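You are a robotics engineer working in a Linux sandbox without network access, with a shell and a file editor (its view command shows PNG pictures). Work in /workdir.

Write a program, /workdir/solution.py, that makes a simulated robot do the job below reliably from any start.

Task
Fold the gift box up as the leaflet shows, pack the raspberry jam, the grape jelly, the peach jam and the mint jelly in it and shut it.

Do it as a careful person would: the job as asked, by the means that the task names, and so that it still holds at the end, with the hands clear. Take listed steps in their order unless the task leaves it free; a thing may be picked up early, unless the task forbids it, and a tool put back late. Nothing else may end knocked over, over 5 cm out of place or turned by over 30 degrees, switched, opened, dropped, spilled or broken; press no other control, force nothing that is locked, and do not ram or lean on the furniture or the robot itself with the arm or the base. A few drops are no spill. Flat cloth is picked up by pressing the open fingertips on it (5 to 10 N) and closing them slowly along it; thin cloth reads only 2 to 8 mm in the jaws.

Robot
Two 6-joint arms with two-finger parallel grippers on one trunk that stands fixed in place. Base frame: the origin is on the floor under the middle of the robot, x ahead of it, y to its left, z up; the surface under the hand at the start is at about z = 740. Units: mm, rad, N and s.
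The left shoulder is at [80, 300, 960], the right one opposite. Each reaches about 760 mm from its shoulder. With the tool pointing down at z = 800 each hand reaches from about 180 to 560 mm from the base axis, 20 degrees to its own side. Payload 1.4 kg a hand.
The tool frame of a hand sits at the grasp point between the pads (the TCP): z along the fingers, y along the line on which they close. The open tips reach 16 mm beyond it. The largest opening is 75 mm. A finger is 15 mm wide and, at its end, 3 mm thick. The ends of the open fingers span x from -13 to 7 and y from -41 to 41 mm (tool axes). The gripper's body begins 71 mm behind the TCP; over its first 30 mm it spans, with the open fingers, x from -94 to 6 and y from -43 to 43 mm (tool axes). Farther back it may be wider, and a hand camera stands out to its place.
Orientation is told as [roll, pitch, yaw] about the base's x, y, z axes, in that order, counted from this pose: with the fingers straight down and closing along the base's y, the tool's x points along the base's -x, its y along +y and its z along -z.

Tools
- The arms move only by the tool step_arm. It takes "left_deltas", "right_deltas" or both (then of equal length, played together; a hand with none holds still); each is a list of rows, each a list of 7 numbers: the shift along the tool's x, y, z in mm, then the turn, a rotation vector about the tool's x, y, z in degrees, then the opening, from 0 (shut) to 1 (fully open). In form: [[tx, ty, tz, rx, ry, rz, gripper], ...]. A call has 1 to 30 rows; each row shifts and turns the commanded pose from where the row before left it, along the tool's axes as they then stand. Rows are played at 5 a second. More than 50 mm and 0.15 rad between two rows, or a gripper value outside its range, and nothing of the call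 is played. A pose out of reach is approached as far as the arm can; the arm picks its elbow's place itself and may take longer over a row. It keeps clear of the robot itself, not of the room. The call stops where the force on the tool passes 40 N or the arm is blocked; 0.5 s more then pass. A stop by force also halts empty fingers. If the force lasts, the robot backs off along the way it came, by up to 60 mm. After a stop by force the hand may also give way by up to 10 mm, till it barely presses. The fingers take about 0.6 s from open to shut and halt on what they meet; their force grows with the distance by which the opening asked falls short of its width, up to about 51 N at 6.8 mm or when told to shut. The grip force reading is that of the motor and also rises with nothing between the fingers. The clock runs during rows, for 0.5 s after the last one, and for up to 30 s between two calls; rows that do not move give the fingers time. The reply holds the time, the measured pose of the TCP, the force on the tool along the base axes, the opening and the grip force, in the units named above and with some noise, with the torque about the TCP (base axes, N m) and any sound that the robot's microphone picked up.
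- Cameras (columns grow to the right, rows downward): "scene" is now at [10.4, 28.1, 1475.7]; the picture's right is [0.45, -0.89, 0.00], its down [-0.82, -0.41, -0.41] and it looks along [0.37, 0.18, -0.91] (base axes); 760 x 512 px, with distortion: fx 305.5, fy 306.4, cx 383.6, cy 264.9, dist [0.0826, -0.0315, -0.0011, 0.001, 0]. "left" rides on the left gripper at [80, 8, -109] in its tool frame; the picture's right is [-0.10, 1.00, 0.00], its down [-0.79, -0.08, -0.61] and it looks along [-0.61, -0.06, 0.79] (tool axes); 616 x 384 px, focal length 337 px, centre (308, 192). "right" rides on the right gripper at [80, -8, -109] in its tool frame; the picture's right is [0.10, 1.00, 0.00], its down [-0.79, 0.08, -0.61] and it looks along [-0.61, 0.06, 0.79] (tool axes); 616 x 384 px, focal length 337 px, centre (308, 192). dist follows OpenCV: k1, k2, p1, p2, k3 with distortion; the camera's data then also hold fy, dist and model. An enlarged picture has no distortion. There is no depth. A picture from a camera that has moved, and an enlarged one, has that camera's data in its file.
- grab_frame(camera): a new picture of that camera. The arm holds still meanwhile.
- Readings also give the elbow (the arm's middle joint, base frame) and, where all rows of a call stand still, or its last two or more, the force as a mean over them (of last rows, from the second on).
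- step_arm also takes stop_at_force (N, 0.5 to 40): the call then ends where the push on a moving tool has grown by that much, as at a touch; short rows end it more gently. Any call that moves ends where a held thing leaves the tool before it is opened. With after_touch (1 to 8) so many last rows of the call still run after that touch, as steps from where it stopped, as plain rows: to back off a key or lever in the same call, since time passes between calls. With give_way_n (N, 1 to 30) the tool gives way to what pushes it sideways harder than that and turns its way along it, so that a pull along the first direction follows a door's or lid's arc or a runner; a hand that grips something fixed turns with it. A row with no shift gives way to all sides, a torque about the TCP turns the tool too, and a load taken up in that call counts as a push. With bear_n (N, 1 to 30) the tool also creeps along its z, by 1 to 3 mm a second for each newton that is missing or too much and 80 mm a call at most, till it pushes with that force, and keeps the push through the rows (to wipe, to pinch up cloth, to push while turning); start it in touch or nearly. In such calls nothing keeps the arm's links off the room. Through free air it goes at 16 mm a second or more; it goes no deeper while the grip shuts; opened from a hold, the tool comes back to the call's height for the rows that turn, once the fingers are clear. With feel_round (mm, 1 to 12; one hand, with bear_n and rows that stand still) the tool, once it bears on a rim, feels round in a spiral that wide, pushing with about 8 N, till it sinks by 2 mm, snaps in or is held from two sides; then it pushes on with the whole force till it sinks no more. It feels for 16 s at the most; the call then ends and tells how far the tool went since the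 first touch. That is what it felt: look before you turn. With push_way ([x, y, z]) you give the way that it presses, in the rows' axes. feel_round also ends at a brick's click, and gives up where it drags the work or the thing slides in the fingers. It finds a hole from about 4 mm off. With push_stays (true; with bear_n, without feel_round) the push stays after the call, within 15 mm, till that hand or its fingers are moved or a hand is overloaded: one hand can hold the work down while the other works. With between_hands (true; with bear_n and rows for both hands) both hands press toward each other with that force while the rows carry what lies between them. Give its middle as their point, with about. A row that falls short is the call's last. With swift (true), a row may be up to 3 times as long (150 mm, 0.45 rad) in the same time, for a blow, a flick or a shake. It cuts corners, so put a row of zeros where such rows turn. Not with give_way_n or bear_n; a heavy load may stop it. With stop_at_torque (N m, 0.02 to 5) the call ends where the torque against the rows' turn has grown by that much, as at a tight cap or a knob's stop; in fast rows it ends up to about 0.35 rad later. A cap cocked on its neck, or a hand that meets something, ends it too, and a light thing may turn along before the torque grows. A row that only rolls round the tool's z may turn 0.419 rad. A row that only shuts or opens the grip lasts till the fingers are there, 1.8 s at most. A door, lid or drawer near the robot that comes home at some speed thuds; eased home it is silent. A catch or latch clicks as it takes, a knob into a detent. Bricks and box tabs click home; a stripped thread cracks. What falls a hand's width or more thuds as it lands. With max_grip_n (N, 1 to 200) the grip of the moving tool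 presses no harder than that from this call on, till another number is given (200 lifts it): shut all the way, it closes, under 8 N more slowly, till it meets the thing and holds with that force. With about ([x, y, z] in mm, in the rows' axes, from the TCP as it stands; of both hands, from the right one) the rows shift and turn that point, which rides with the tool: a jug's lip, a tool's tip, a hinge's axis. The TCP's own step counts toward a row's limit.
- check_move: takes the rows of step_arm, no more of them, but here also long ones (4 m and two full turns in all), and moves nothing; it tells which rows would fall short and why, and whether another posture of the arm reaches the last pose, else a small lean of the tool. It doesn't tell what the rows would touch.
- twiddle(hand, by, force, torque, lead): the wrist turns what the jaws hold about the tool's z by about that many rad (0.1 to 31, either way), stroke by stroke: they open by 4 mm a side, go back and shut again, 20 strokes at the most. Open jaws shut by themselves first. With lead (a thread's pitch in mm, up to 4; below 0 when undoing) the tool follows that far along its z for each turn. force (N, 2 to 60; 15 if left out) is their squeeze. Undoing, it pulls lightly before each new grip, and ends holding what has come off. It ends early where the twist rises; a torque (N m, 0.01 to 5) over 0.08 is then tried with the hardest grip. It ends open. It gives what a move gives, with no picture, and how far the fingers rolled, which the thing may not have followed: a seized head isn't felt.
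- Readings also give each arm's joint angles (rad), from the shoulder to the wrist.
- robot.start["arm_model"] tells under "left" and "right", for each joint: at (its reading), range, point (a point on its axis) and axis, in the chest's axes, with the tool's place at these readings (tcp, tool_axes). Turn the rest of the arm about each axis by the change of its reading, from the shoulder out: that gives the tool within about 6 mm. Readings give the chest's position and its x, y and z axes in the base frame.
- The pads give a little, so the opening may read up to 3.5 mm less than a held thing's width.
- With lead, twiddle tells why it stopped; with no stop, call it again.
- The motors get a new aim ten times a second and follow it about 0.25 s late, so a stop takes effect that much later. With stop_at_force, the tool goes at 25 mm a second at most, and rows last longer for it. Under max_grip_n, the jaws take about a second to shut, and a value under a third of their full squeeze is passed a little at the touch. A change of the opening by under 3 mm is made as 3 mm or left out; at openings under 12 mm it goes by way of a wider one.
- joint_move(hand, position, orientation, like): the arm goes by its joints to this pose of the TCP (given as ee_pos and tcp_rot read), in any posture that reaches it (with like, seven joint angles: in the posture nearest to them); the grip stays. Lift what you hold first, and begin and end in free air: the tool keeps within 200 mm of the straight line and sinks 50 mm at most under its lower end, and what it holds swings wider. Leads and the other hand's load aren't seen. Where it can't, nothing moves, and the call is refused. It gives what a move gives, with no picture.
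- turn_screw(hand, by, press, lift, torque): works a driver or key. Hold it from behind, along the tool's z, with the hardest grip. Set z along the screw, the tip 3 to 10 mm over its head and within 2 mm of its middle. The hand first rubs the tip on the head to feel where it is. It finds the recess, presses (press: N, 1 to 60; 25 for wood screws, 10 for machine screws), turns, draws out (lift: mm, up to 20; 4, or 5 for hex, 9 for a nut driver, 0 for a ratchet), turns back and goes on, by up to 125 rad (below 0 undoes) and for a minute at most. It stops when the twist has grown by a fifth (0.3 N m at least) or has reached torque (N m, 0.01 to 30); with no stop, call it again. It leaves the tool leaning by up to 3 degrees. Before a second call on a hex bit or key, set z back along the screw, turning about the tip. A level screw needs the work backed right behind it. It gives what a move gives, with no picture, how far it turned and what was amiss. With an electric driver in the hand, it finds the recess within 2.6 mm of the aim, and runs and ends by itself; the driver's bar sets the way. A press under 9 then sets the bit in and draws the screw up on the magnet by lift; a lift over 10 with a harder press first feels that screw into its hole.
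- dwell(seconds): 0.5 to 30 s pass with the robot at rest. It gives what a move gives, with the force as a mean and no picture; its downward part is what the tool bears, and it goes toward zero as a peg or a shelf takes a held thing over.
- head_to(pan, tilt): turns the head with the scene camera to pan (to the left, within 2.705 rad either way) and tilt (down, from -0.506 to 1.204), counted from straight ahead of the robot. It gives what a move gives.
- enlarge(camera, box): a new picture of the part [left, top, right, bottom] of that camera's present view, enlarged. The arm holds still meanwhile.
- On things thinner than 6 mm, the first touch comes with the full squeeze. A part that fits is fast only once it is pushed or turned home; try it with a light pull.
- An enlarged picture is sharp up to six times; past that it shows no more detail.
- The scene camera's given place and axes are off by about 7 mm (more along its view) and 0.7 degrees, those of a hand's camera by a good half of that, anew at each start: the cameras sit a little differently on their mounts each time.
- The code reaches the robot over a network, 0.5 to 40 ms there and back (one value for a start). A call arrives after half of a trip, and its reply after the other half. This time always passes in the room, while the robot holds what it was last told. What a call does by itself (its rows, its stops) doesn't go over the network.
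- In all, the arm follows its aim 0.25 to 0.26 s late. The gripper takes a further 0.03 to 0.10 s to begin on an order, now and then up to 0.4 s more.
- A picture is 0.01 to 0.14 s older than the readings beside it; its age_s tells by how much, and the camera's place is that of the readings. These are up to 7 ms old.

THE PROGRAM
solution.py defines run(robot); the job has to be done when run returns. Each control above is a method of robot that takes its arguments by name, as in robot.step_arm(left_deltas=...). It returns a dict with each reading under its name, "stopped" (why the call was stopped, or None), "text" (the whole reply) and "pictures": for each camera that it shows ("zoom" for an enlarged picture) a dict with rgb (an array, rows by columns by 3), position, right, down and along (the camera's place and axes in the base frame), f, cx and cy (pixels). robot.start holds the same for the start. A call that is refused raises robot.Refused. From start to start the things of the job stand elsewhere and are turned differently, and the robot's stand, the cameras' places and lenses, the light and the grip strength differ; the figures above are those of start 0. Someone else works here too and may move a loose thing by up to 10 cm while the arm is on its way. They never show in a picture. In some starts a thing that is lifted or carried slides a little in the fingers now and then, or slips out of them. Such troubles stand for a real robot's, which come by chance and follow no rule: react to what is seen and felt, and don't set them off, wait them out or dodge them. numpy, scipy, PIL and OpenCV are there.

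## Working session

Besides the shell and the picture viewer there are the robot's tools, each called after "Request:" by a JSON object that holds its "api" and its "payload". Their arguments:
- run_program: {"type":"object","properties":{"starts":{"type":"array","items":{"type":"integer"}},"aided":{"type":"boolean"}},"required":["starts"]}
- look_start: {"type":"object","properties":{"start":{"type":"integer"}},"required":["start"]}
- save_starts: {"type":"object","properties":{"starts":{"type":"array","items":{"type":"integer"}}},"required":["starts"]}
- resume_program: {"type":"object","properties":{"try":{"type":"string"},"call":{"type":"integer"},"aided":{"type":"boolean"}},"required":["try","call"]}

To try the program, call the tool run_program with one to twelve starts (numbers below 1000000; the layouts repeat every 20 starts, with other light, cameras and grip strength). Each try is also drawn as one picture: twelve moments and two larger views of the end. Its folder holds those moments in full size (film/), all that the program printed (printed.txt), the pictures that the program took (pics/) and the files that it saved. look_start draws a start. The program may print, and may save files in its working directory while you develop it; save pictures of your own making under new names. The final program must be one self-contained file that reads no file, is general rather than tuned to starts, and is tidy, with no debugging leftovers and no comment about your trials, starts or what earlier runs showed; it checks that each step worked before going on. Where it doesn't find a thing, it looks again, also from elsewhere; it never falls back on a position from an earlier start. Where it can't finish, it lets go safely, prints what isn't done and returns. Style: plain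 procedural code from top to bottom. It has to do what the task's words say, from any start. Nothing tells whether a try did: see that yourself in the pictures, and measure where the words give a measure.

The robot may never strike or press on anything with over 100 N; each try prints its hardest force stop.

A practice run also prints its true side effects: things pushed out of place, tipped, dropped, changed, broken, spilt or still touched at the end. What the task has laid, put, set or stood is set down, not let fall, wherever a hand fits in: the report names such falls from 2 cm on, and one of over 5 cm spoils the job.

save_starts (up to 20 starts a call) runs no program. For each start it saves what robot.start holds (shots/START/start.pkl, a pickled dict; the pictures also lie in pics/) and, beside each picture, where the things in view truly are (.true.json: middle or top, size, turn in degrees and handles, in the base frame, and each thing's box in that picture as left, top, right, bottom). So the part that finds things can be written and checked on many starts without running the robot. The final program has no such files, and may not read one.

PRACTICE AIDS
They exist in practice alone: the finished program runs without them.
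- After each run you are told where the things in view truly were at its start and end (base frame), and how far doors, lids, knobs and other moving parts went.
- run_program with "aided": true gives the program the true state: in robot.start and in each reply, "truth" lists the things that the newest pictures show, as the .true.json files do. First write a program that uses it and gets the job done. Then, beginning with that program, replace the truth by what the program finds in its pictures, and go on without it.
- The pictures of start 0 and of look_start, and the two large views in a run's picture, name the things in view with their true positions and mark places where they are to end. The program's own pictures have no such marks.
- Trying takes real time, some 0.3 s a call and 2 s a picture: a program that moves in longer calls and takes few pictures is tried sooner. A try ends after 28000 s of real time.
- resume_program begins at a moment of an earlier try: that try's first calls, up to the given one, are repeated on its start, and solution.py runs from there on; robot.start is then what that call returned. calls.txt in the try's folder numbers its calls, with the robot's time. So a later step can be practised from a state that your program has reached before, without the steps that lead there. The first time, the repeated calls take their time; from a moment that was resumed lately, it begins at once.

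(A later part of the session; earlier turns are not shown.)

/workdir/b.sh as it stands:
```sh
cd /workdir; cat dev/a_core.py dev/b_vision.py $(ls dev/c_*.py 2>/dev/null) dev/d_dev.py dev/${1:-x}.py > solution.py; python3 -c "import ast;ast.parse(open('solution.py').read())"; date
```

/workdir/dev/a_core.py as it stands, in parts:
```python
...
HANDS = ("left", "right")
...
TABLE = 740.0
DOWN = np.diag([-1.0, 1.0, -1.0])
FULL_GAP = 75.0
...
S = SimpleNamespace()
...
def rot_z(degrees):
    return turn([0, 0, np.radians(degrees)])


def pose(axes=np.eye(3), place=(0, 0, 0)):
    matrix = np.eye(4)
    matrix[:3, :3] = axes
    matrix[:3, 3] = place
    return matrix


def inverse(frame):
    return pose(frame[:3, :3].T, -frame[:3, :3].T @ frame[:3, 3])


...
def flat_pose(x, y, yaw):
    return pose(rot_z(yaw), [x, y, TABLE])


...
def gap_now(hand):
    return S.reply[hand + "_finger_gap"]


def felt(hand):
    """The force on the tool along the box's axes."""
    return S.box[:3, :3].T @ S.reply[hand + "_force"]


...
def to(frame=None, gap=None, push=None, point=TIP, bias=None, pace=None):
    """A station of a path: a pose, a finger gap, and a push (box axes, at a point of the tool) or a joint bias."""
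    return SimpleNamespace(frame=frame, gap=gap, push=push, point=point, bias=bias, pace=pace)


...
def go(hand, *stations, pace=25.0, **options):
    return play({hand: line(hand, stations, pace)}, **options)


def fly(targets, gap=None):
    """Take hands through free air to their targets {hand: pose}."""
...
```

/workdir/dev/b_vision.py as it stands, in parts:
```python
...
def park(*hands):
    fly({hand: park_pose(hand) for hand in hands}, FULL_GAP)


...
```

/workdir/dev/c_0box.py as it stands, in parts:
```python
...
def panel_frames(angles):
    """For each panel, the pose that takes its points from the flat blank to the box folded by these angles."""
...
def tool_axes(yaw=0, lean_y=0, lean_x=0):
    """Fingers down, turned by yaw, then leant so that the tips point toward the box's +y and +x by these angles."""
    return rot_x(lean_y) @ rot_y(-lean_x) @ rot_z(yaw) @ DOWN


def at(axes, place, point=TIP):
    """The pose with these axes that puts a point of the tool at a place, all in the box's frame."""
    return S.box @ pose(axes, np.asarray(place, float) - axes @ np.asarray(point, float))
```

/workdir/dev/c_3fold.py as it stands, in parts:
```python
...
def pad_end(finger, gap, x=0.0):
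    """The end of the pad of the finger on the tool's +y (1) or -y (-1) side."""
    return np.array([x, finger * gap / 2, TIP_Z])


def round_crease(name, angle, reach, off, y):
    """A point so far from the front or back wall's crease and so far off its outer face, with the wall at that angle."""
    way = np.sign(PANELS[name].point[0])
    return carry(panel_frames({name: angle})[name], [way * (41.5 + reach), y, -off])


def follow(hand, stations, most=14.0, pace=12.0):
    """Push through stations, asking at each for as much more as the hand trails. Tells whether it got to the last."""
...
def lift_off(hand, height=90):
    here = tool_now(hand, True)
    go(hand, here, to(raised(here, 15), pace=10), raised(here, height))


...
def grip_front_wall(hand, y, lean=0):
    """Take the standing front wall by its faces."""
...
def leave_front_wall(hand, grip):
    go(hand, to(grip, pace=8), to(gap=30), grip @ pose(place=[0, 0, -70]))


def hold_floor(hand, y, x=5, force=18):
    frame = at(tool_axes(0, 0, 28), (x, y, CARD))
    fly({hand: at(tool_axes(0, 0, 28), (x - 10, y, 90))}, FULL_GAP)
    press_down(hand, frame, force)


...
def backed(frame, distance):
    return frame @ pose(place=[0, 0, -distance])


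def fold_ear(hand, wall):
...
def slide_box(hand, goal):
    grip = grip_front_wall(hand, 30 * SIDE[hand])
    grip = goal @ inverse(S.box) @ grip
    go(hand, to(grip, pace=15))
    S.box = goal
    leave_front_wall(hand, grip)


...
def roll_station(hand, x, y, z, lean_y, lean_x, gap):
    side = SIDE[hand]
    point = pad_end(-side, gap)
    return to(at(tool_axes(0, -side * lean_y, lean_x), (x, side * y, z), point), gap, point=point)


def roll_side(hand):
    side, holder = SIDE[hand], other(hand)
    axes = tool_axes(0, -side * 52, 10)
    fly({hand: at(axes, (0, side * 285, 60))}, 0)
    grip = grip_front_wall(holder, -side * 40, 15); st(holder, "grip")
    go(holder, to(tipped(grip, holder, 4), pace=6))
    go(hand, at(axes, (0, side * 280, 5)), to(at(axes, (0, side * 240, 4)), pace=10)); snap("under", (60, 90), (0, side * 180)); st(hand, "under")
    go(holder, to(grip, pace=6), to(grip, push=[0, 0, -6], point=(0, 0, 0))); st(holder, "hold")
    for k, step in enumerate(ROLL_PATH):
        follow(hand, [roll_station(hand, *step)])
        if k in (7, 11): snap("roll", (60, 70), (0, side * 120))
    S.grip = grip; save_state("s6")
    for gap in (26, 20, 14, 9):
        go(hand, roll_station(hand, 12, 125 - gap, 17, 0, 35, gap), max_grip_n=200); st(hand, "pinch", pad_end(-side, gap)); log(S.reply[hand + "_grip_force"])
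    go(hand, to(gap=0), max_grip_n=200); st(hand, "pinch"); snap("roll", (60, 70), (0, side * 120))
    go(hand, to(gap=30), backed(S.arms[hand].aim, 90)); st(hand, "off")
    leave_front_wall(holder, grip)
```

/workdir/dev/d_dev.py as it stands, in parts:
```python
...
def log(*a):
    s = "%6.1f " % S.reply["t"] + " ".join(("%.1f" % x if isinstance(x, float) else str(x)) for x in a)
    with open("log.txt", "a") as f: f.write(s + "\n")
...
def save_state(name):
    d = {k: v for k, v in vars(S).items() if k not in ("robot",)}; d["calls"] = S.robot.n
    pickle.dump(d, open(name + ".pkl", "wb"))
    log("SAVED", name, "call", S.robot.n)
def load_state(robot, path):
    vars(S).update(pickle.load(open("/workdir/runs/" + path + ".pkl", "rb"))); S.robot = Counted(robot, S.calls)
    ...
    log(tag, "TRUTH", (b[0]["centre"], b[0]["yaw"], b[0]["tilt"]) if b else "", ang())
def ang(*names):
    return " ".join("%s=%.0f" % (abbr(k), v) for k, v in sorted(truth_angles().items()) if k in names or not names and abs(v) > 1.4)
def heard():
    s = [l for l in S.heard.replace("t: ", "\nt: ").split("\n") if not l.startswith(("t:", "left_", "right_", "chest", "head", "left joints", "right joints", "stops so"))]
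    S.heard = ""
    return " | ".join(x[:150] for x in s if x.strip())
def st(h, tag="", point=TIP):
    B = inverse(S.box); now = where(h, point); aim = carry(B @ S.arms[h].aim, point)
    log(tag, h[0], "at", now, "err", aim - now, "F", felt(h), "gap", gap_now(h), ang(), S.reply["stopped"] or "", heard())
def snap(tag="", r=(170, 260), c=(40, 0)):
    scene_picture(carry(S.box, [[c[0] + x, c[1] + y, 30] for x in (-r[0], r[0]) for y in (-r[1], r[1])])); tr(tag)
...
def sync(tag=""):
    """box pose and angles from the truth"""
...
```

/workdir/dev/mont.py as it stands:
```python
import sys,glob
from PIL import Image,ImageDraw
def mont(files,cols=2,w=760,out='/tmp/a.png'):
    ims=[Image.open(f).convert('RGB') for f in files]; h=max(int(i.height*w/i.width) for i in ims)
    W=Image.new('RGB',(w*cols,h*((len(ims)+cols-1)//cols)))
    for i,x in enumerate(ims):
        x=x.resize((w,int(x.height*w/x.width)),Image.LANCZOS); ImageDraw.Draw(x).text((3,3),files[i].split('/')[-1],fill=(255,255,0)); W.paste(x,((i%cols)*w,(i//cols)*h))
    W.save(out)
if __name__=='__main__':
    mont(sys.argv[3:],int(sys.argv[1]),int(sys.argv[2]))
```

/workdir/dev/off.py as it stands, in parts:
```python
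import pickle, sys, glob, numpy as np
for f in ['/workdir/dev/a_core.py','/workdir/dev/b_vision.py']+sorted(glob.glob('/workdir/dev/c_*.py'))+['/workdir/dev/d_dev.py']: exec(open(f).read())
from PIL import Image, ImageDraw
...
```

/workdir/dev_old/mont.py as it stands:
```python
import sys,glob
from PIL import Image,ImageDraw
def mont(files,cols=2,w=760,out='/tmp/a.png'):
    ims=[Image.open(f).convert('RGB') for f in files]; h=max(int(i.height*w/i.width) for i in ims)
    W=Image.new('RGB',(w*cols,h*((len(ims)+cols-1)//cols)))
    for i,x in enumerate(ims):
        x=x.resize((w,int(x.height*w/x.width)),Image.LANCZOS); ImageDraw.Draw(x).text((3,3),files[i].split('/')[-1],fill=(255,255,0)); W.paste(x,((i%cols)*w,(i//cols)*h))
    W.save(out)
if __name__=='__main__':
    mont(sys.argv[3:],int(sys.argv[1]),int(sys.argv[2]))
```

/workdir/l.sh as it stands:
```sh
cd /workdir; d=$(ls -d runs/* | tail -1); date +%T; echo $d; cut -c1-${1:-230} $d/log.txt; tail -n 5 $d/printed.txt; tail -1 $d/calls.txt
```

Request:
{"api": "resume_program", "payload": {"try": "032_start2", "call": 127, "aided": true}}

```text
start 2: the program ran to its end; ended at 220 s after 33 calls; force stops 0; side effects: none; picture: runs/034_start2/film.png
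truly, at the start (base frame, mm): gift box middle [384.0, -2.0, 741.0], turned -88.0 degrees; raspberry jam middle [479.0, 220.0, 761.0], turned -178.0 degrees; gift box inside top [388.0, -2.0, 743.0], turned -88.0 degrees; grape jelly middle [597.0, 288.0, 761.0], turned 22.0 degrees; peach jam middle [460.0, -335.0, 761.0], turned -1.0 degrees; mint jelly middle [593.0, -352.0, 761.0], turned -43.0 degrees; gift box left outer wall middle [379.0, 154.0, 741.0], turned to -0.0 degrees (shut 90.0, open 0.0); gift box left wall top middle [378.0, 190.0, 741.0], turned to -0.0 degrees (shut 90.0, open 0.0); gift box left front ear middle [308.0, 133.0, 741.0], turned to -0.0 degrees (shut 90.0, open 0.0); gift box left inner wall middle [377.0, 224.0, 741.0], turned to -0.0 degrees (shut 90.0, open 0.0); gift box left back ear middle [452.0, 138.0, 741.0], turned to 0.0 degrees (shut 90.0, open 0.0); gift box right front ear middle [316.0, -142.0, 741.0], turned to -0.0 degrees (shut 90.0, open 0.0); gift box left lid wing middle [525.0, 137.0, 741.0], turned to 0.0 degrees (shut 90.0, open 0.0); gift box front wall middle [310.0, -4.0, 741.0], turned to -0.0 degrees (shut 90.0, open 0.0); gift box right outer wall middle [388.0, -158.0, 741.0], turned to -0.0 degrees (shut 90.0, open 0.0); gift box right wall top middle [389.0, -194.0, 741.0], turned to -0.0 degrees (shut 90.0, open 0.0)
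truly, at the end (base frame, mm): gift box middle [398.0, -1.0, 741.0], turned -90.0 degrees; raspberry jam middle [479.0, 220.0, 761.0], turned -178.0 degrees; gift box inside top [402.0, -1.0, 743.0], turned -90.0 degrees; grape jelly middle [597.0, 288.0, 761.0], turned 22.0 degrees; peach jam middle [476.0, -296.0, 761.0], turned -9.0 degrees; mint jelly middle [593.0, -352.0, 761.0], turned -43.0 degrees; gift box left inner wall middle [397.0, 226.0, 742.0], turned to 0.3 degrees (shut 90.0, open 0.0); gift box left wall top middle [397.0, 191.0, 742.0], turned to 0.0 degrees (shut 90.0, open 0.0); gift box left front ear middle [345.0, 136.0, 770.0], turned to -1.0 degrees (shut 90.0, open 0.0); gift box left outer wall middle [397.0, 155.0, 742.0], turned to 0.4 degrees (shut 90.0, open 0.0); gift box right front ear middle [363.0, -121.0, 776.0], turned to 89.0 degrees (shut 90.0, open 0.0); gift box right wall top middle [398.0, -122.0, 807.0], turned to 81.1 degrees (shut 90.0, open 0.0); gift box right outer wall middle [398.0, -125.0, 774.0], turned to 89.2 degrees (shut 90.0, open 0.0); gift box right inner wall middle [398.0, -118.0, 776.0], turned to 98.2 degrees (shut 90.0, open 0.0); gift box left lid wing middle [483.0, 134.0, 835.0], turned to 1.2 degrees (shut 90.0, open 0.0); gift box left back ear middle [453.0, 137.0, 769.0], turned to -1.2 degrees (shut 90.0, open 0.0)
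truly, parts that move: gift box left outer wall turns from 90 (shut) to 0 (open) degrees: -0 at the start, -0 to 3.2 on the way, 0.4 at the end; gift box left wall top turns from 90 (shut) to 0 (open) degrees: -0 at the start, -0.3 to -0 on the way, 0 at the end; gift box left front ear turns from 90 (shut) to 0 (open) degrees: -0 at the start, -1 to -0 on the way, -1 at the end; gift box left inner wall turns from 90 (shut) to 0 (open) degrees: -0 at the start, -0 to 0.3 on the way, 0.3 at the end; gift box left back ear turns from 90 (shut) to 0 (open) degrees: 0 at the start, -1.2 to 0 on the way, -1.2 at the end; gift box right front ear turns from 90 (shut) to 0 (open) degrees: -0 at the start, -0 to 107.9 on the way, 89 at the end; gift box left lid wing turns from 90 (shut) to 0 (open) degrees: 0 at the start, 0 to 1.2 on the way, 1.2 at the end; gift box front wall turns from 90 (shut) to 0 (open) degrees: -0 at the start, -0 to 70.9 on the way, 70.3 at the end
```

```bash
cd /workdir; sh l.sh
```

```text
15:29:58
runs/034_start2
 189.2 grip l at [-45.8  37.3  16.4] err [-0.5 -1.5 -1.2] F [-1.1  0.2  2.6] gap 2.2 back=64 front=71 RFE=81  
 192.3 under TRUTH ([394.0, 1.0, 749.0], -90.0, 3) back=64 front=70 LO=3 RBE=79 RFE=81
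 192.3 under r at [  -0.5 -242.7    2.1] err [0.5 2.7 1.9] F [ 1.  -1.  -0.1] gap 0.0 back=64 front=70 LO=3 RBE=79 RFE=81  
 193.4 hold l at [-44.1  36.4  16.9] err [-2.2 -0.6 -1.6] F [-0.1 -0.3  9.9] gap 2.2 back=64 front=70 RBE=79 RFE=81 RI=3 RO=6 RT=3  
 194.5  f r at [  -1.2 -235.7   29.6] err [ 1.2 -0.3  0.4] F [ 0.3 -1.2 -1.5] gap 0.0 back=64 front=70 RBE=79 RFE=81 RI=6 RO=13 RT=7  
 195.9  f r at [  -0.5 -220.9   63.9] err [0.5 0.9 3.1] F [-1.  -0.3 -0.7] gap 0.0 back=64 front=70 RBE=79 RFE=81 RI=8 RO=26 RT=8  
 197.2  f r at [  -0.  -193.6   95.7] err [0.  1.6 0.3] F [ 0.8 -1.5 -1.1] gap 0.0 back=64 front=70 RBE=79 RFE=81 RI=8 RO=46 RT=8  
 198.5  f r at [   0.8 -153.6  117. ] err [-0.8 -1.4 -2. ] F [ 2.6 -1.4 -0.4] gap 0.0 back=64 front=70 RBE=79 RFE=81 RI=7 RO=68 RT=8  
 199.8  f r at [   0.6 -121.5  120.5] err [-0.6 -0.5 -1.5] F [-0.9 -0.4  0.5] gap 65.6 back=64 front=70 RBE=86 RFE=87 RI=7 RO=85 RT=8  
 200.9  f r at [  8.6 -91.2 111.1] err [ 1.4 -0.8 -0.1] F [-1.7 -1.1  0.2] gap 68.4 back=64 front=70 RBE=102 RFE=106 RI=13 RO=96 RT=15  
 201.8  f r at [  9.5 -74.1  93.6] err [ 2.5  0.1 -1.6] F [-1.9 -1.2 -0.2] gap 68.4 back=64 front=70 RBE=104 RFE=108 RI=14 RO=96 RT=41  
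 202.7  f r at [ 12.4 -67.1  69. ] err [-0.4 -0.9  1. ] F [-2.1 -1.5  2.3] gap 65.6 back=64 front=70 RBE=102 RFE=106 RI=12 RO=95 RT=75  
 202.7 roll TRUTH ([396.0, 1.0, 741.0], -90.0, 0) back=64 front=70 RBE=102 RFE=106 RI=12 RO=95 RT=75
 204.2  f r at [ 12.6 -69.5  55.3] err [-0.6 -0.5 -0.3] F [-0.5 -0.6  0.7] gap 58.5 back=64 front=70 RBE=85 RFE=86 RI=11 RO=82 RT=102  
 205.0  f r at [ 13.3 -73.2  44. ] err [-1.3 -1.8 -3. ] F [ 0.1  1.  -0.8] gap 52.8 back=64 front=70 RBE=86 RFE=87 RI=22 RO=84 RT=103  
 206.2  f r at [ 12.1 -83.8  26.3] err [-0.1 -0.2  0.7] F [-0.4 -0.5  1. ] gap 42.7 back=64 front=70 RBE=89 RFE=89 RI=26 RO=89 RT=120  
 206.9  f r at [ 13.2 -89.   18.9] err [-1.2 -4.  -0.9] F [-0.8  0.   2.8] gap 33.0 back=64 front=70 RBE=89 RFE=89 RI=30 RO=90 RT=124  
 206.9 roll TRUTH ([396.0, 1.0, 741.0], -90.0, 0) back=64 front=70 RBE=89 RFE=89 RI=30 RO=90 RT=124
 206.9 SAVED s6 call 148
 207.7 pinch r at [ 11.2 -91.1  18.1] err [ 0.8 -7.9 -1.1] F [-0.9 -2.3  1.5] gap 29.7 back=64 front=70 RBE=89 RFE=89 RI=36 RO=89 RT=120  
 207.7 28.5
 209.8 pinch r at [   9.5 -105.5   15.8] err [0.9 0.4 0.5] F [-0.9  0.1 -0.6] gap 20.2 back=64 front=70 RBE=89 RFE=89 RI=107 RO=89 RT=71 stopped in row 1 (right hand): the held thing left the tool; the commanded pose is now the me
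 209.8 0.0
 211.0 pinch r at [  11.7 -109.5   16.8] err [ 0.3 -1.5  0.2] F [-0.2  0.   0.3] gap 14.3 back=64 front=70 RBE=89 RFE=89 RI=108 RO=89 RT=70  
 211.0 0.4
 211.7 pinch r at [  13.1 -111.4   17.5] err [-1.1 -4.6 -0.5] F [ 1.2  2.4 -0.6] gap 9.2 back=64 front=70 RBE=89 RFE=89 RI=108 RO=90 RT=72  
 211.7 4.7
 212.6 pinch r at [  11.3 -117.4   16.6] err [ 0.7 -3.1  0.4] F [-0.5  2.9 -0.4] gap 8.6 back=64 front=70 RBE=89 RFE=89 RI=108 RO=90 RT=72  
 212.6 roll TRUTH ([397.0, 0.0, 742.0], -90.0, 0) back=64 front=70 RBE=89 RFE=89 RI=108 RO=90 RT=72
 214.8 off r at [ -39.1 -119.2   91.8] err [-0.5 -1.3 -1.1] F [ 2.1  0.5 -1.2] gap 30.6 back=64 front=70 RBE=89 RFE=89 RI=98 RO=89 RT=81  heard: click
 220.2 rolled TRUTH ([398.0, -1.0, 741.0], -90.0, 0) RFE=89 RI=98 RO=89 RT=81
 220.2 roll TRUTH ([398.0, -1.0, 741.0], -90.0, 0) RFE=89 RI=98 RO=89 RT=81
 220.2 SAVED s7 call 160
160 220.2 s enlarge
```

```bash
cd /workdir; cat > dev/c_2jars.py <<'EOF'


# ---------------------------------------------------------------- jars

JAR_HEIGHT = 42.0
JAR_WIDTH = 43.0


def move_jar(hand, source, target, yaw=0):
    def over(place, height):
        return pose(rot_z(yaw) @ DOWN, [place[0], place[1], TABLE + height])
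    fly({hand: over(source, 130)}, FULL_GAP)
    go(hand, over(source, 70), to(over(source, 28), pace=15))
    go(hand, to(gap=0), max_grip_n=25); st(hand, "jar")
    go(hand, over(source, 100), over(target, 100), over(target, 40), to(over(target, 27), pace=5), pace=40); st(hand, "set")
    go(hand, to(gap=FULL_GAP), to(), over(target, 130), max_grip_n=200)
EOF
python3 - <<'PYEOF'
s = open('/workdir/dev/c_3fold.py').read()
s = s.replace('''    go(holder, to(grip, pace=6), to(grip, push=[0, 0, -6], point=(0, 0, 0))); st(holder, "hold")
''','''    go(holder, to(grip, pace=6))
    grip = S.box @ panel_frames({"front": 90 - S.angles["front"]})["front"] @ inverse(S.box) @ grip
    go(holder, to(grip, pace=6), to(grip, push=[0, 0, -6], point=(0, 0, 0))); st(holder, "hold")
''')
s = s.replace('''    for gap in (26, 20, 14, 9):
        go(hand, roll_station(hand, 12, 125 - gap, 17, 0, 35, gap), max_grip_n=200); st(hand, "pinch", pad_end(-side, gap)); log(S.reply[hand + "_grip_force"])
    go(hand, to(gap=0), max_grip_n=200); st(hand, "pinch"); snap("roll", (60, 70), (0, side * 120))
''','''    for gap in (26, 20, 14, 8):
        go(hand, roll_station(hand, 12, 124 - max(gap, 10), 17, 0, 35, gap), max_grip_n=200); st(hand, "pinch", pad_end(-side, gap)); log(S.reply[hand + "_grip_force"])
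''')
open('/workdir/dev/c_3fold.py','w').write(s)
PYEOF
cat > dev/x.py <<'EOF'
def push_back_wall(top):
    def station(angle, lean, y):
        return to(at(tool_axes(0, lean, 15), round_crease("back", angle, 165, 2, y)))
    fly({"right": station(52, 60, -200).frame}, 0)
    go("right", station(52, 60, -80))
    follow("right", [station(a, 60, -60) for a in (70, 85, top, top)]); snap("pushed")
    go("right", station(80, 60, -60), station(60, 60, -80), station(60, 60, -200)); st("right", "back")
def run(robot):
    load_state(robot, "034_start2/s7"); S.angles.update(back=64, front=70)
    move_jar("left", (479, 220), (500, 380))
    move_jar("right", (476, -296), (500, -420)); park(*HANDS)
    hold_floor("right", 0)
    for wall in ("front", "back"): fold_ear("left", wall); snap(wall, (100, 100), (0, 120))
    lift_off("right"); park(*HANDS); sync("ears"); save_state("s8")
    roll_side("left"); park(*HANDS); sync("rolled"); snap("roll", (60, 70), (0, 120)); save_state("s9")
    hold_floor("left", 10)
    push_back_wall(97)
    lift_off("left"); park(*HANDS); sync("end"); snap("roll", (50, 50), (0, 0)); save_state("s10")
EOF
sh b.sh
```

```text
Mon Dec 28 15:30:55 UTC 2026
```

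Request:
{"api": "resume_program", "payload": {"try": "034_start2", "call": 160, "aided": true}}

```text
start 2: the program ran to its end; ended at 354 s after 97 calls; force stops 0; side effects: none; picture: runs/035_start2/film.png
truly, at the start (base frame, mm): gift box middle [384.0, -2.0, 741.0], turned -88.0 degrees; raspberry jam middle [479.0, 220.0, 761.0], turned -178.0 degrees; gift box inside top [388.0, -2.0, 743.0], turned -88.0 degrees; grape jelly middle [597.0, 288.0, 761.0], turned 22.0 degrees; peach jam middle [460.0, -335.0, 761.0], turned -1.0 degrees; mint jelly middle [593.0, -352.0, 761.0], turned -43.0 degrees; gift box left outer wall middle [379.0, 154.0, 741.0], turned to -0.0 degrees (shut 90.0, open 0.0); gift box left wall top middle [378.0, 190.0, 741.0], turned to -0.0 degrees (shut 90.0, open 0.0); gift box left front ear middle [308.0, 133.0, 741.0], turned to -0.0 degrees (shut 90.0, open 0.0); gift box left inner wall middle [377.0, 224.0, 741.0], turned to -0.0 degrees (shut 90.0, open 0.0); gift box left back ear middle [452.0, 138.0, 741.0], turned to 0.0 degrees (shut 90.0, open 0.0); gift box right front ear middle [316.0, -142.0, 741.0], turned to -0.0 degrees (shut 90.0, open 0.0); gift box left lid wing middle [525.0, 137.0, 741.0], turned to 0.0 degrees (shut 90.0, open 0.0); gift box front wall middle [310.0, -4.0, 741.0], turned to -0.0 degrees (shut 90.0, open 0.0); gift box right outer wall middle [388.0, -158.0, 741.0], turned to -0.0 degrees (shut 90.0, open 0.0); gift box right wall top middle [389.0, -194.0, 741.0], turned to -0.0 degrees (shut 90.0, open 0.0)
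truly, at the end (base frame, mm): gift box middle [399.0, -18.0, 741.0], turned -89.0 degrees; raspberry jam middle [502.0, 373.0, 761.0], turned -177.0 degrees; gift box inside top [403.0, -18.0, 743.0], turned -89.0 degrees; grape jelly middle [597.0, 288.0, 761.0], turned 22.0 degrees; peach jam middle [500.0, -422.0, 761.0], turned -9.0 degrees; mint jelly middle [593.0, -352.0, 761.0], turned -43.0 degrees; gift box left inner wall middle [395.0, 205.0, 758.0], turned to -0.8 degrees (shut 90.0, open 0.0); gift box left wall top middle [396.0, 174.0, 743.0], turned to 25.9 degrees (shut 90.0, open 0.0); gift box right lid wing middle [448.0, -152.0, 845.0], turned to 0.8 degrees (shut 90.0, open 0.0); gift box right wall top middle [402.0, -138.0, 807.0], turned to 81.2 degrees (shut 90.0, open 0.0); gift box right front ear middle [378.0, -138.0, 772.0], turned to 89.3 degrees (shut 90.0, open 0.0); gift box left front ear middle [356.0, 119.0, 772.0], turned to 0.6 degrees (shut 90.0, open 0.0); gift box right outer wall middle [402.0, -141.0, 774.0], turned to 89.6 degrees (shut 90.0, open 0.0); gift box right inner wall middle [402.0, -134.0, 776.0], turned to 98.1 degrees (shut 90.0, open 0.0); gift box left lid wing middle [443.0, 118.0, 845.0], turned to -0.7 degrees (shut 90.0, open 0.0); gift box left outer wall middle [397.0, 138.0, 742.0], turned to 0.0 degrees (shut 90.0, open 0.0)
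truly, parts that move: gift box left outer wall turns from 90 (shut) to 0 (open) degrees: -0 at the start, -0 to 3.5 on the way, 0 at the end; gift box left wall top turns from 90 (shut) to 0 (open) degrees: -0 at the start, -0.3 to 51.2 on the way, 25.9 at the end; gift box left front ear turns from 90 (shut) to 0 (open) degrees: -0 at the start, -1 to 6 on the way, 0.6 at the end; gift box left inner wall turns from 90 (shut) to 0 (open) degrees: -0 at the start, -0.9 to 13.9 on the way, -0.8 at the end; gift box left back ear turns from 90 (shut) to 0 (open) degrees: 0 at the start, -1.2 to 0.2 on the way, -0.5 at the end; gift box right front ear turns from 90 (shut) to 0 (open) degrees: -0 at the start, -0 to 107.9 on the way, 89.3 at the end; gift box left lid wing turns from 90 (shut) to 0 (open) degrees: 0 at the start, -0.7 to 1.2 on the way, -0.7 at the end; gift box front wall turns from 90 (shut) to 0 (open) degrees: -0 at the start, -0 to 89.8 on the way, 89.8 at the end
```

```bash
cd /workdir; sh l.sh 170 | cut -c1-20,40-170
```

```text
15:36:13
runs/035_start2
 226.7 jar l at [ 81 [-0.4 -0.7 -4.2] F [-1.3  1.4  0.6] gap 42.0 back=64 front=70  
 229.6 set l at [107 [-5.  -0.1 -6. ] F [ 3.4 -0.1  5.7] gap 42.0 back=64 RFE=89 RT=81  
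 239.3 jar r at [  7err [-1.3  0.3 -2.1] F [ 1.  -0.5  1.6] gap 41.8 RBE=89 RFE=89 RI=98 RO=89 RT=81  
 242.0 set r at [ 10err [-3.   0.8 -3.5] F [2.3 0.4 3.8] gap 41.8 RBE=89 RI=98 RO=89 RT=81  
 257.5  f l at [-58.[2.9 0.8 0.5] F [-2.1  0.   0.5] gap 0.0 back=64 front=70 LFE=6 RI=98 RO=89  
 258.4  f l at [-41.[-0.1 -1.7  1. ] F [-0.9  0.  -0.5] gap 0.0 back=64 front=70 RI=98 RO=89  
 259.3  f l at [-27.[-2.3  1.7 -1.1] F [-1.   1.3  0.7] gap 0.0 back=64 front=70 RI=98  
 260.3  f l at [-21.[-1.  -0.2 -0.4] F [ 0.5 -0.2  1.5] gap 0.0 back=64 front=70 RI=98  
 261.0  f l at [-23.[ 0.1 -0.2  0.4] F [-0.7 -0.1  0. ] gap 0.0 back=64 front=70 RI=98  
 261.7  f l at [-26.[ 0.2  0.2 -0.9] F [ 0.9 -0.7 -0.6] gap 0.0 back=64 front=70 RI=98  
 262.4  f l at [-30.[0.4 0.8 0.2] F [-0.3  0.8  1.3] gap 0.0 back=64 front=70 RI=98  
 263.4  f l at [-30.[ 0.1 -0.1  0.7] F [ 1.   0.1 -0.7] gap 0.0 back=64 front=70 RI=98  
 263.4 ear over TRUT41.0], -90.0, 0) back=64 front=70 RI=98
 270.2 front TRUTH (0], -90.0, 0) back=64 front=70 RBE=89 RFE=89 RI=98 RO=89 RT=81
 274.5  f l at [ 59.[-1.1  0.5  1.5] F [ 1.4 -0.2 -1.5] gap 0.0 back=64 front=70 RI=98  
 275.4  f l at [ 45.[-1.  -1.2  0.6] F [ 1.4  1.2 -1.5] gap 0.0 back=64 front=70 RI=98  
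 276.6  f l at [ 32.[-1.   0.2 -1.3] F [ 1.2 -0.4 -1.1] gap 0.0 back=64 front=70 RI=98  
 277.5  f l at [ 26.[-0.9 -0.1  0.6] F [ 1.3 -0.1 -1.8] gap 0.0 back=64 front=70 RI=98  
 278.4  f l at [ 24.[ 2.3 -0.6 -0.1] F [ 0.7  0.3 -1.1] gap 0.0 back=64 front=70 RI=98  
 279.4  f l at [ 32.[-1.4  0.6 -0.6] F [-1.8  0.9  2. ] gap 0.0 back=64 front=70 RI=98  
 280.1  f l at [34.4.4 -0.5 -0.9] F [-1.1  0.4  1.6] gap 0.0 back=64 front=70 RI=98  
 280.8  f l at [35.71 0.5 0. ] F [-1.6 -0.1  0.8] gap 0.0 back=64 front=70 RI=98  
 280.8 ear over TRUT41.0], -90.0, 0) back=64 front=70 RI=98
 287.6 back TRUTH ([], -90.0, 0) back=64 front=70 RBE=89 RI=98 RO=89
 292.7 ears TRUTH ([], -90.0, 0) RBE=89 RFE=89 RI=98 RO=89 RT=81
 292.7 SAVED s8 call
 300.4 grip r at [-4r [-1.  -2.  -0.9] F [ 0.5  0.5 -0.2] gap 2.2 back=64 front=70 RBE=89 RFE=89 RI=98 RO=89 RT=81  
 303.4 under TRUTH (0], -90.0, 2) back=64 front=70 LO=2 RBE=89 RFE=89 RI=98 RO=89 RT=81
 303.4 under l at [ rr [-1.2 -2.9  2.2] F [1.1 3.4 0.2] gap 0.0 back=64 front=70 LO=2 RBE=89 RFE=89 RI=98 RO=89 RT=81  
 305.7 hold r at [-3r [-3.2 -0.7 -1.3] F [0.8 0.9 4.3] gap 2.2 back=64 front=88 LI=7 LO=3 LT=8 RBE=89 RFE=89 RI=98 RO=90 RT=81  
 306.8  f l at [ -1.[ 1.1 -0.1  2.2] F [ 0.6  0.6 -1.7] gap 0.0 back=64 front=90 LI=14 LO=4 LT=20 RBE=89 RFE=89 RI=98 RO=90 RT=81  
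 308.3  f l at [ -0.[ 0.2 -0.7  1. ] F [-1.8  0.   1.4] gap 0.0 back=64 front=90 LI=13 LO=4 LT=51 RFE=89 RI=98 RO=90 RT=81  
 309.6  f l at [ -1.[ 1.8  0.8 -2.6] F [ 0.5  0.3 -0.9] gap 0.0 back=64 front=90 LT=26 RBE=89 RFE=89 RI=98 RO=90 RT=81  
 311.0  f l at [ -0.[ 0.1  1.7 -1.3] F [ 0.3 -0.3 -1.5] gap 0.0 back=64 front=90 RBE=89 RFE=89 RI=98 RO=90 RT=81  
 312.1  f l at [  0.[-0.4 -1.5 -1. ] F [ 0.8  0.1 -1.4] gap 66.2 back=64 front=90 RFE=89 RI=98 RO=90 RT=81  
 313.3  f l at [  9.[0.4 0.5 0. ] F [ 0.4  0.8 -1.1] gap 66.2 back=64 front=90 RFE=89 RI=98 RO=90 RT=81  
 314.2  f l at [10.7.3  0.3 -1.4] F [-1.8  0.9  0.7] gap 66.2 back=64 front=90 RFE=89 RI=98 RO=90 RT=81  
 315.2  f l at [11.28 1.1 0.2] F [-1.5  0.4  0.4] gap 63.4 back=64 front=90 RFE=89 RI=98 RO=90 RT=81  
 315.2 roll TRUTH ([], -90.0, 0) back=64 front=90 RFE=89 RI=98 RO=90 RT=81
 316.7  f l at [11.8.2 -1.1  1.1] F [-0.2  0.2  0.9] gap 59.4 front=90 LT=26 RFE=89 RI=98 RO=90 RT=81  
 317.4  f l at [10.8.2 -0.5  0.5] F [-0.2  0.4  0.3] gap 53.2 front=90 LT=26 RFE=89 RI=98 RO=90 RT=81  
 318.1  f l at [13.8.8  1.4 -2.2] F [ 0.5 -0.2  0.8] gap 43.3 front=90 LT=26 RFE=89 RI=98 RO=90 RT=81  
 319.3  f l at [12.   0.4 1.1] F [-0.8  0.   0.9] gap 33.2 back=64 front=90 LT=26 RFE=89 RI=98 RO=90 RT=81  
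 319.3 roll TRUTH ([], -90.0, 0) back=64 front=90 LT=26 RFE=89 RI=98 RO=90 RT=81
 319.3 SAVED s6 call
 320.1 pinch l at [ [2.9 0.5 1.2] F [-2.   0.6 -0.5] gap 26.4 back=64 front=90 LT=26 RFE=89 RI=98 RO=90 RT=81  
 320.1 0.0
 321.3 pinch l at [ rr [1.4 1.6 1.6] F [ 0.3 -0.2 -0.3] gap 20.2 back=64 front=90 LT=26 RFE=89 RI=98 RO=90 RT=81  
 321.3 0.1
 322.6 pinch l at [ rr [2.2 0.6 1.3] F [ 0.4 -0.3 -1.2] gap 14.3 back=64 front=90 LT=26 RFE=89 RI=98 RO=90 RT=81  
 322.6 0.0
 323.3 pinch l at [ rr [2.2 0.7 1.8] F [-0.1 -1.1 -0.5] gap 8.6 back=64 front=90 LT=26 RFE=89 RI=98 RO=90 RT=81  
 323.3 0.1
 325.0 off l at [-39 [-0.5  1.2  0.2] F [ 1.7 -1.4 -0.2] gap 29.5 back=64 front=90 RBE=89 RFE=89 RI=98 RO=90 RT=81  
 330.4 rolled TRUTH .0], -90.0, 0) LT=26 RBE=89 RFE=89 RI=98 RO=90 RT=81
 330.4 roll TRUTH ([], -90.0, 0) LT=26 RBE=89 RFE=89 RI=98 RO=90 RT=81
 330.4 SAVED s9 call
 342.6  f r at [108.[-7.3  9.   7. ] F [ 2.  -7.9 -0.9] gap 0.0 back=76 front=90 RBE=89 RFE=89 RI=98 RO=90 RT=81  
 343.9  f r at [ 79.[-20.1   4.    0.2] F [ 9.1 -5.5 -2.3] gap 0.0 back=80 front=90 lid=7 RBE=89 RFE=89 RI=98 RO=90 RT=81 tuck=16  
 344.9  f r at [ 73.[-48.9   3.7  -2.1] F [10.9 -4.8  0.2] gap 0.0 back=79 front=90 lid=9 RBE=89 RFE=89 RI=98 RO=90 RT=81 tuck=22  right hand out of re
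 345.6  f r at [ 74.[-49.1   4.   -1.6] F [12.7 -4.6 -2.6] gap 0.0 back=79 front=90 lid=9 RBE=89 RFE=89 RI=98 RO=90 RT=81 tuck=22  right hand out of re
 345.6 pushed TRUTH .0], -89.0, 0) back=79 front=90 lid=9 RBE=89 RFE=89 RI=98 RO=90 RT=81 tuck=22
 348.3 back r at [ 1 err [-69.8  10.9 -30.5] F [-2.8  1.3 -0.1] gap 0.0 back=83 front=90 lid=-3 RBE=89 RFE=89 RI=98 RO=90 RT=81  
 354.1 end TRUTH ([3, -89.0, 0) LT=26 RFE=89 RI=98 RO=90 RT=81
 354.1 roll TRUTH ([], -89.0, 0) LT=26 RFE=89 RI=98 RO=90 RT=81
 354.1 SAVED s10 cal
257 354.2 s enlarge
```

```bash
cd /workdir; cut -c1-100 runs/035_start2/log.txt | sed -n '1,12p;15,19p;25,34p'; grep -n heard runs/035_start2/log.txt | cut -c1-30,100-300; grep "out of re" runs/035_start2/log.txt | cut -c100-400; ls runs/035_start2/pics; python3 dev/mont.py 3 500 $(ls runs/035_start2/pics/*zoom.png | sed -n '1p;2p;3p;6p;11p;12p')
```

```text
 226.7 jar l at [ 81.4 221.7  16.2] err [-0.4 -0.7 -4.2] F [-1.3  1.4  0.6] gap 42.0 back=64 front=7
 229.6 set l at [107.  381.1  17. ] err [-5.  -0.1 -6. ] F [ 3.4 -0.1  5.7] gap 42.0 back=64 RFE=89 
 239.3 jar r at [  79.3 -295.3   14.1] err [-1.3  0.3 -2.1] F [ 1.  -0.5  1.6] gap 41.8 RBE=89 RFE=8
 242.0 set r at [ 105.  -419.8   14.5] err [-3.   0.8 -3.5] F [2.3 0.4 3.8] gap 41.8 RBE=89 RI=98 RO
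 257.5  f l at [-58.9 147.2  19.1] err [2.9 0.8 0.5] F [-2.1  0.   0.5] gap 0.0 back=64 front=70 LFE
 258.4  f l at [-41.9 149.7  23.8] err [-0.1 -1.7  1. ] F [-0.9  0.  -0.5] gap 0.0 back=64 front=70 
 259.3  f l at [-27.  137.9  30.5] err [-2.3  1.7 -1.1] F [-1.   1.3  0.7] gap 0.0 back=64 front=70 
 260.3  f l at [-21.7 123.7  32.1] err [-1.  -0.2 -0.4] F [ 0.5 -0.2  1.5] gap 0.0 back=64 front=70 
 261.0  f l at [-23.5 112.5  31.1] err [ 0.1 -0.2  0.4] F [-0.7 -0.1  0. ] gap 0.0 back=64 front=70 
 261.7  f l at [-26.3 104.6  31.4] err [ 0.2  0.2 -0.9] F [ 0.9 -0.7 -0.6] gap 0.0 back=64 front=70 
 262.4  f l at [-30.9  98.2  28.7] err [0.4 0.8 0.2] F [-0.3  0.8  1.3] gap 0.0 back=64 front=70 RI=
 263.4  f l at [-30.7  99.1  28.2] err [ 0.1 -0.1  0.7] F [ 1.   0.1 -0.7] gap 0.0 back=64 front=70 
 274.5  f l at [ 59.  147.5  16.5] err [-1.1  0.5  1.5] F [ 1.4 -0.2 -1.5] gap 0.0 back=64 front=70 
 275.4  f l at [ 45.4 149.2  24. ] err [-1.  -1.2  0.6] F [ 1.4  1.2 -1.5] gap 0.0 back=64 front=70 
 276.6  f l at [ 32.8 138.6  32. ] err [-1.   0.2 -1.3] F [ 1.2 -0.4 -1.1] gap 0.0 back=64 front=70 
 277.5  f l at [ 26.9 123.6  33. ] err [-0.9 -0.1  0.6] F [ 1.3 -0.1 -1.8] gap 0.0 back=64 front=70 
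 278.4  f l at [ 24.7 111.9  33.2] err [ 2.3 -0.6 -0.1] F [ 0.7  0.3 -1.1] gap 0.0 back=64 front=70 
 292.7 ears TRUTH ([392.0, -16.0, 741.0], -90.0, 0) RBE=89 RFE=89 RI=98 RO=89 RT=81
 292.7 SAVED s8 call 208
 300.4 grip r at [-45.4 -33.8  16.1] err [-1.  -2.  -0.9] F [ 0.5  0.5 -0.2] gap 2.2 back=64 front=7
 303.4 under TRUTH ([390.0, -22.0, 749.0], -90.0, 2) back=64 front=70 LO=2 RBE=89 RFE=89 RI=98 RO=89
 303.4 under l at [  1.2 242.9   1.8] err [-1.2 -2.9  2.2] F [1.1 3.4 0.2] gap 0.0 back=64 front=70 
 305.7 hold r at [-38.3 -35.1  17.4] err [-3.2 -0.7 -1.3] F [0.8 0.9 4.3] gap 2.2 back=64 front=88 L
 306.8  f l at [ -1.1 236.1  27.8] err [ 1.1 -0.1  2.2] F [ 0.6  0.6 -1.7] gap 0.0 back=64 front=90 
 308.3  f l at [ -0.2 220.7  66. ] err [ 0.2 -0.7  1. ] F [-1.8  0.   1.4] gap 0.0 back=64 front=90 
 309.6  f l at [ -1.8 191.2  98.6] err [ 1.8  0.8 -2.6] F [ 0.5  0.3 -0.9] gap 0.0 back=64 front=90 
 311.0  f l at [ -0.1 153.3 116.3] err [ 0.1  1.7 -1.3] F [ 0.3 -0.3 -1.5] gap 0.0 back=64 front=90 
=90 lid=9 RBE=89 RFE=89 RI=98 RO=90 RT=81 tuck=22  right hand out of reach, approached as far as the arm can: row 2 (row 2: the arm would meet the other arm; short by 17.0 mm and 0.035 rad)
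=90 lid=9 RBE=89 RFE=89 RI=98 RO=90 RT=81 tuck=22  right hand out of reach, approached as far as the arm can: row 1 (row 1: the arm would meet the other arm; short by 14.0 mm and 0.035 rad)
196_zoom.json
196_zoom.png
224_zoom.json
224_zoom.png
229_zoom.json
229_zoom.png
241_zoom.json
241_zoom.png
246_zoom.json
246_zoom.png
249_zoom.json
249_zoom.png
256_zoom.json
256_zoom.png
267_zoom.json
267_zoom.png
273_zoom.json
273_zoom.png
282_zoom.json
282_zoom.png
283_zoom.json
283_zoom.png
295_zoom.json
295_zoom.png
301_zoom.json
301_zoom.png
302_zoom.json
302_zoom.png
```

View /tmp/a.png

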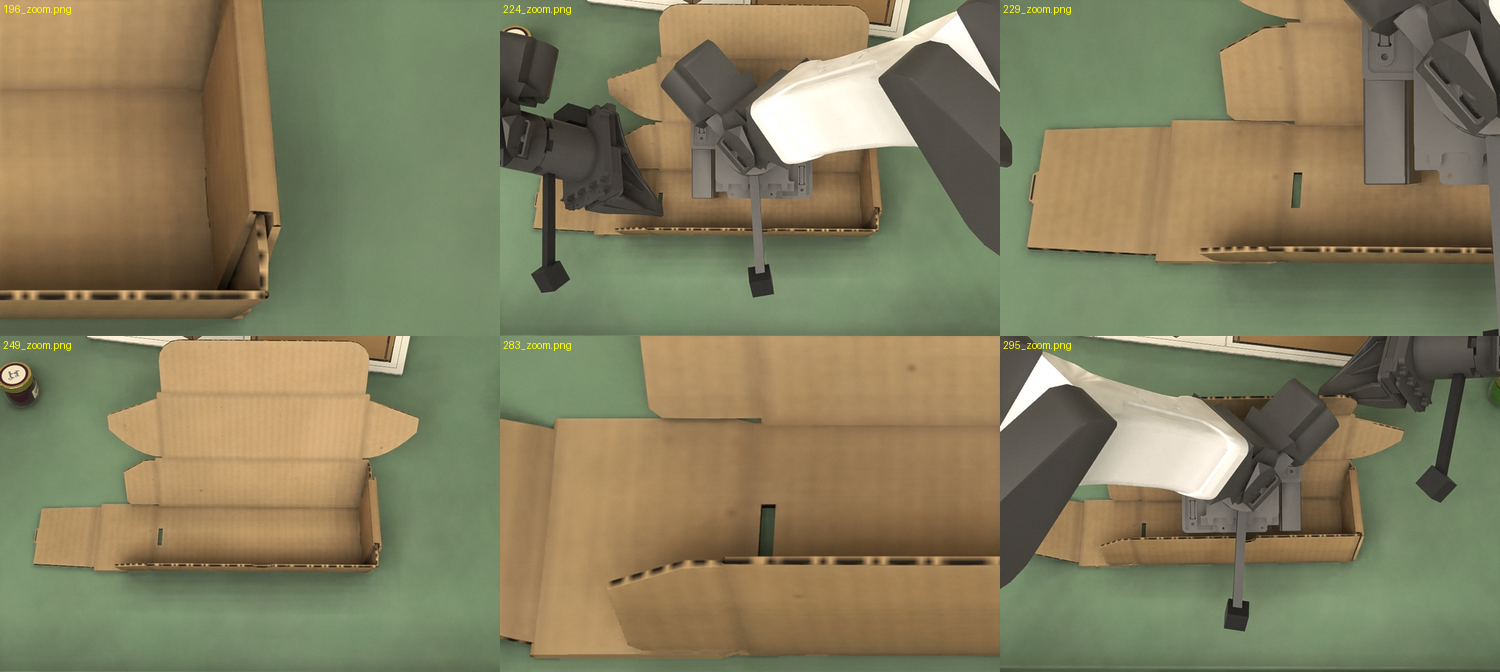

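```bash
cd /workdir; python3 - <<'PYEOF'
s = open('/workdir/dev/c_3fold.py').read()
s = s.replace('''    go(hand, to(gap=30), backed(S.arms[hand].aim, 90)); st(hand, "off")
    leave_front_wall(holder, grip)
''','''    go(hand, to(gap=30), backed(S.arms[hand].aim, 90)); st(hand, "off")
    leave_front_wall(holder, grip); S.angles["front"] = 90


def lock_back_wall():
    hand, holder = "right", "left"
    def station(angle, y):
        return to(at(tool_axes(0, 60, 15), round_crease("back", angle, 165, 2, y)))
    grip = grip_front_wall(holder, 30, 20)
    go(holder, to(grip, push=[0, 0, -6], point=(0, 0, 0)))
    fly({hand: station(52, -200).frame}, 0)
    go(hand, station(52, -80)); snap("behind", (50, 50), (40, 0))
    follow(hand, [station(a, -60) for a in (70, 78, 84, 90, 96)])
    go(hand, station(78, -60), station(70, -80), station(70, -200)); st(hand, "back")
    leave_front_wall(holder, grip)
''')
open('/workdir/dev/c_3fold.py','w').write(s)
s = open('/workdir/dev/d_dev.py').read()
s = s.replace('''if k in names or not names and abs(v) > 1.4)''','''if k in names or not names and abs(v - SEEN.get(k, 0)) > 1.4 and SEEN.update({k: v}) is None)''').replace("def ang(", "SEEN = {}\ndef ang(")
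s = s.replace('''log(tag, h[0], "at", now, "err", aim - now, "F", felt(h), "gap", gap_now(h), ang(), S.reply["stopped"] or "", heard())''',
 '''log(tag, h[0], v3(now), "e", v3(aim - now), "F", v3(felt(h)), "g%.0f" % gap_now(h), ang(), (S.reply["stopped"] or "")[:80], heard())''').replace("def st(", "def v3(v): return ','.join('%d' % round(x) for x in v)\ndef st(")
open('/workdir/dev/d_dev.py','w').write(s)
PYEOF
cat > dev/x.py <<'EOF'
def run(robot):
    load_state(robot, "035_start2/s8"); S.angles.update(back=64, front=70)
    slide_box("right", flat_pose(395, 0, 0)); sync("slid")
    hold_floor("right", 0)
    for wall in ("front", "back"): fold_ear("left", wall); snap(wall, (100, 100), (0, 120))
    lift_off("right"); park(*HANDS); sync("ears"); save_state("s8")
    roll_side("left"); park(*HANDS); sync("rolled"); snap("roll", (60, 70), (0, 120)); save_state("s9")
    lock_back_wall(); park(*HANDS); sync("end"); snap("roll", (50, 50), (0, 0)); save_state("s10")
EOF
sh b.sh
```

```text
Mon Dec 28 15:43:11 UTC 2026
```

Request:
{"api": "resume_program", "payload": {"try": "035_start2", "call": 208, "aided": true}}

```text
start 2: the program ran to its end; ended at 409 s after 89 calls; force stops 0; side effects: none; picture: runs/036_start2/film.png
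truly, at the start (base frame, mm): gift box middle [384.0, -2.0, 741.0], turned -88.0 degrees; raspberry jam middle [479.0, 220.0, 761.0], turned -178.0 degrees; gift box inside top [388.0, -2.0, 743.0], turned -88.0 degrees; grape jelly middle [597.0, 288.0, 761.0], turned 22.0 degrees; peach jam middle [460.0, -335.0, 761.0], turned -1.0 degrees; mint jelly middle [593.0, -352.0, 761.0], turned -43.0 degrees; gift box left outer wall middle [379.0, 154.0, 741.0], turned to -0.0 degrees (shut 90.0, open 0.0); gift box left wall top middle [378.0, 190.0, 741.0], turned to -0.0 degrees (shut 90.0, open 0.0); gift box left front ear middle [308.0, 133.0, 741.0], turned to -0.0 degrees (shut 90.0, open 0.0); gift box left inner wall middle [377.0, 224.0, 741.0], turned to -0.0 degrees (shut 90.0, open 0.0); gift box left back ear middle [452.0, 138.0, 741.0], turned to 0.0 degrees (shut 90.0, open 0.0); gift box right front ear middle [316.0, -142.0, 741.0], turned to -0.0 degrees (shut 90.0, open 0.0); gift box left lid wing middle [525.0, 137.0, 741.0], turned to 0.0 degrees (shut 90.0, open 0.0); gift box front wall middle [310.0, -4.0, 741.0], turned to -0.0 degrees (shut 90.0, open 0.0); gift box right outer wall middle [388.0, -158.0, 741.0], turned to -0.0 degrees (shut 90.0, open 0.0); gift box right wall top middle [389.0, -194.0, 741.0], turned to -0.0 degrees (shut 90.0, open 0.0)
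truly, at the end (base frame, mm): gift box middle [400.0, -9.0, 741.0], turned -91.0 degrees; raspberry jam middle [502.0, 373.0, 761.0], turned -177.0 degrees; gift box inside top [404.0, -9.0, 743.0], turned -91.0 degrees; grape jelly middle [597.0, 288.0, 761.0], turned 22.0 degrees; peach jam middle [500.0, -422.0, 761.0], turned -9.0 degrees; mint jelly middle [593.0, -352.0, 761.0], turned -43.0 degrees; gift box right lid wing middle [437.0, -144.0, 845.0], turned to 0.8 degrees (shut 90.0, open 0.0); gift box right wall top middle [397.0, -129.0, 807.0], turned to 81.2 degrees (shut 90.0, open 0.0); gift box right front ear middle [373.0, -128.0, 772.0], turned to 89.3 degrees (shut 90.0, open 0.0); gift box left lid wing middle [445.0, 125.0, 845.0], turned to -0.7 degrees (shut 90.0, open 0.0); gift box right outer wall middle [397.0, -132.0, 774.0], turned to 89.6 degrees (shut 90.0, open 0.0); gift box left wall top middle [403.0, 112.0, 808.0], turned to 69.6 degrees (shut 90.0, open 0.0); gift box left front ear middle [379.0, 112.0, 772.0], turned to 89.4 degrees (shut 90.0, open 0.0); gift box right inner wall middle [397.0, -125.0, 776.0], turned to 98.1 degrees (shut 90.0, open 0.0); gift box left outer wall middle [403.0, 115.0, 774.0], turned to 89.8 degrees (shut 90.0, open 0.0); gift box right back ear middle [421.0, -129.0, 772.0], turned to 89.3 degrees (shut 90.0, open 0.0)
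truly, parts that move: gift box left outer wall turns from 90 (shut) to 0 (open) degrees: -0 at the start, -0 to 90.4 on the way, 89.8 at the end; gift box left wall top turns from 90 (shut) to 0 (open) degrees: -0 at the start, -0 to 99.9 on the way, 69.6 at the end; gift box left front ear turns from 90 (shut) to 0 (open) degrees: -0 at the start, -1 to 157 on the way, 89.4 at the end; gift box left inner wall turns from 90 (shut) to 0 (open) degrees: -0 at the start, -0 to 110.4 on the way, 108.3 at the end; gift box left back ear turns from 90 (shut) to 0 (open) degrees: 0 at the start, -1.2 to 156 on the way, 89.4 at the end; gift box right front ear turns from 90 (shut) to 0 (open) degrees: -0 at the start, -0 to 89.3 on the way, 89.3 at the end; gift box left lid wing turns from 90 (shut) to 0 (open) degrees: 0 at the start, -0.7 to 1.2 on the way, -0.7 at the end; gift box front wall turns from 90 (shut) to 0 (open) degrees: -0 at the start, -0 to 89.8 on the way, 89.1 at the end
```

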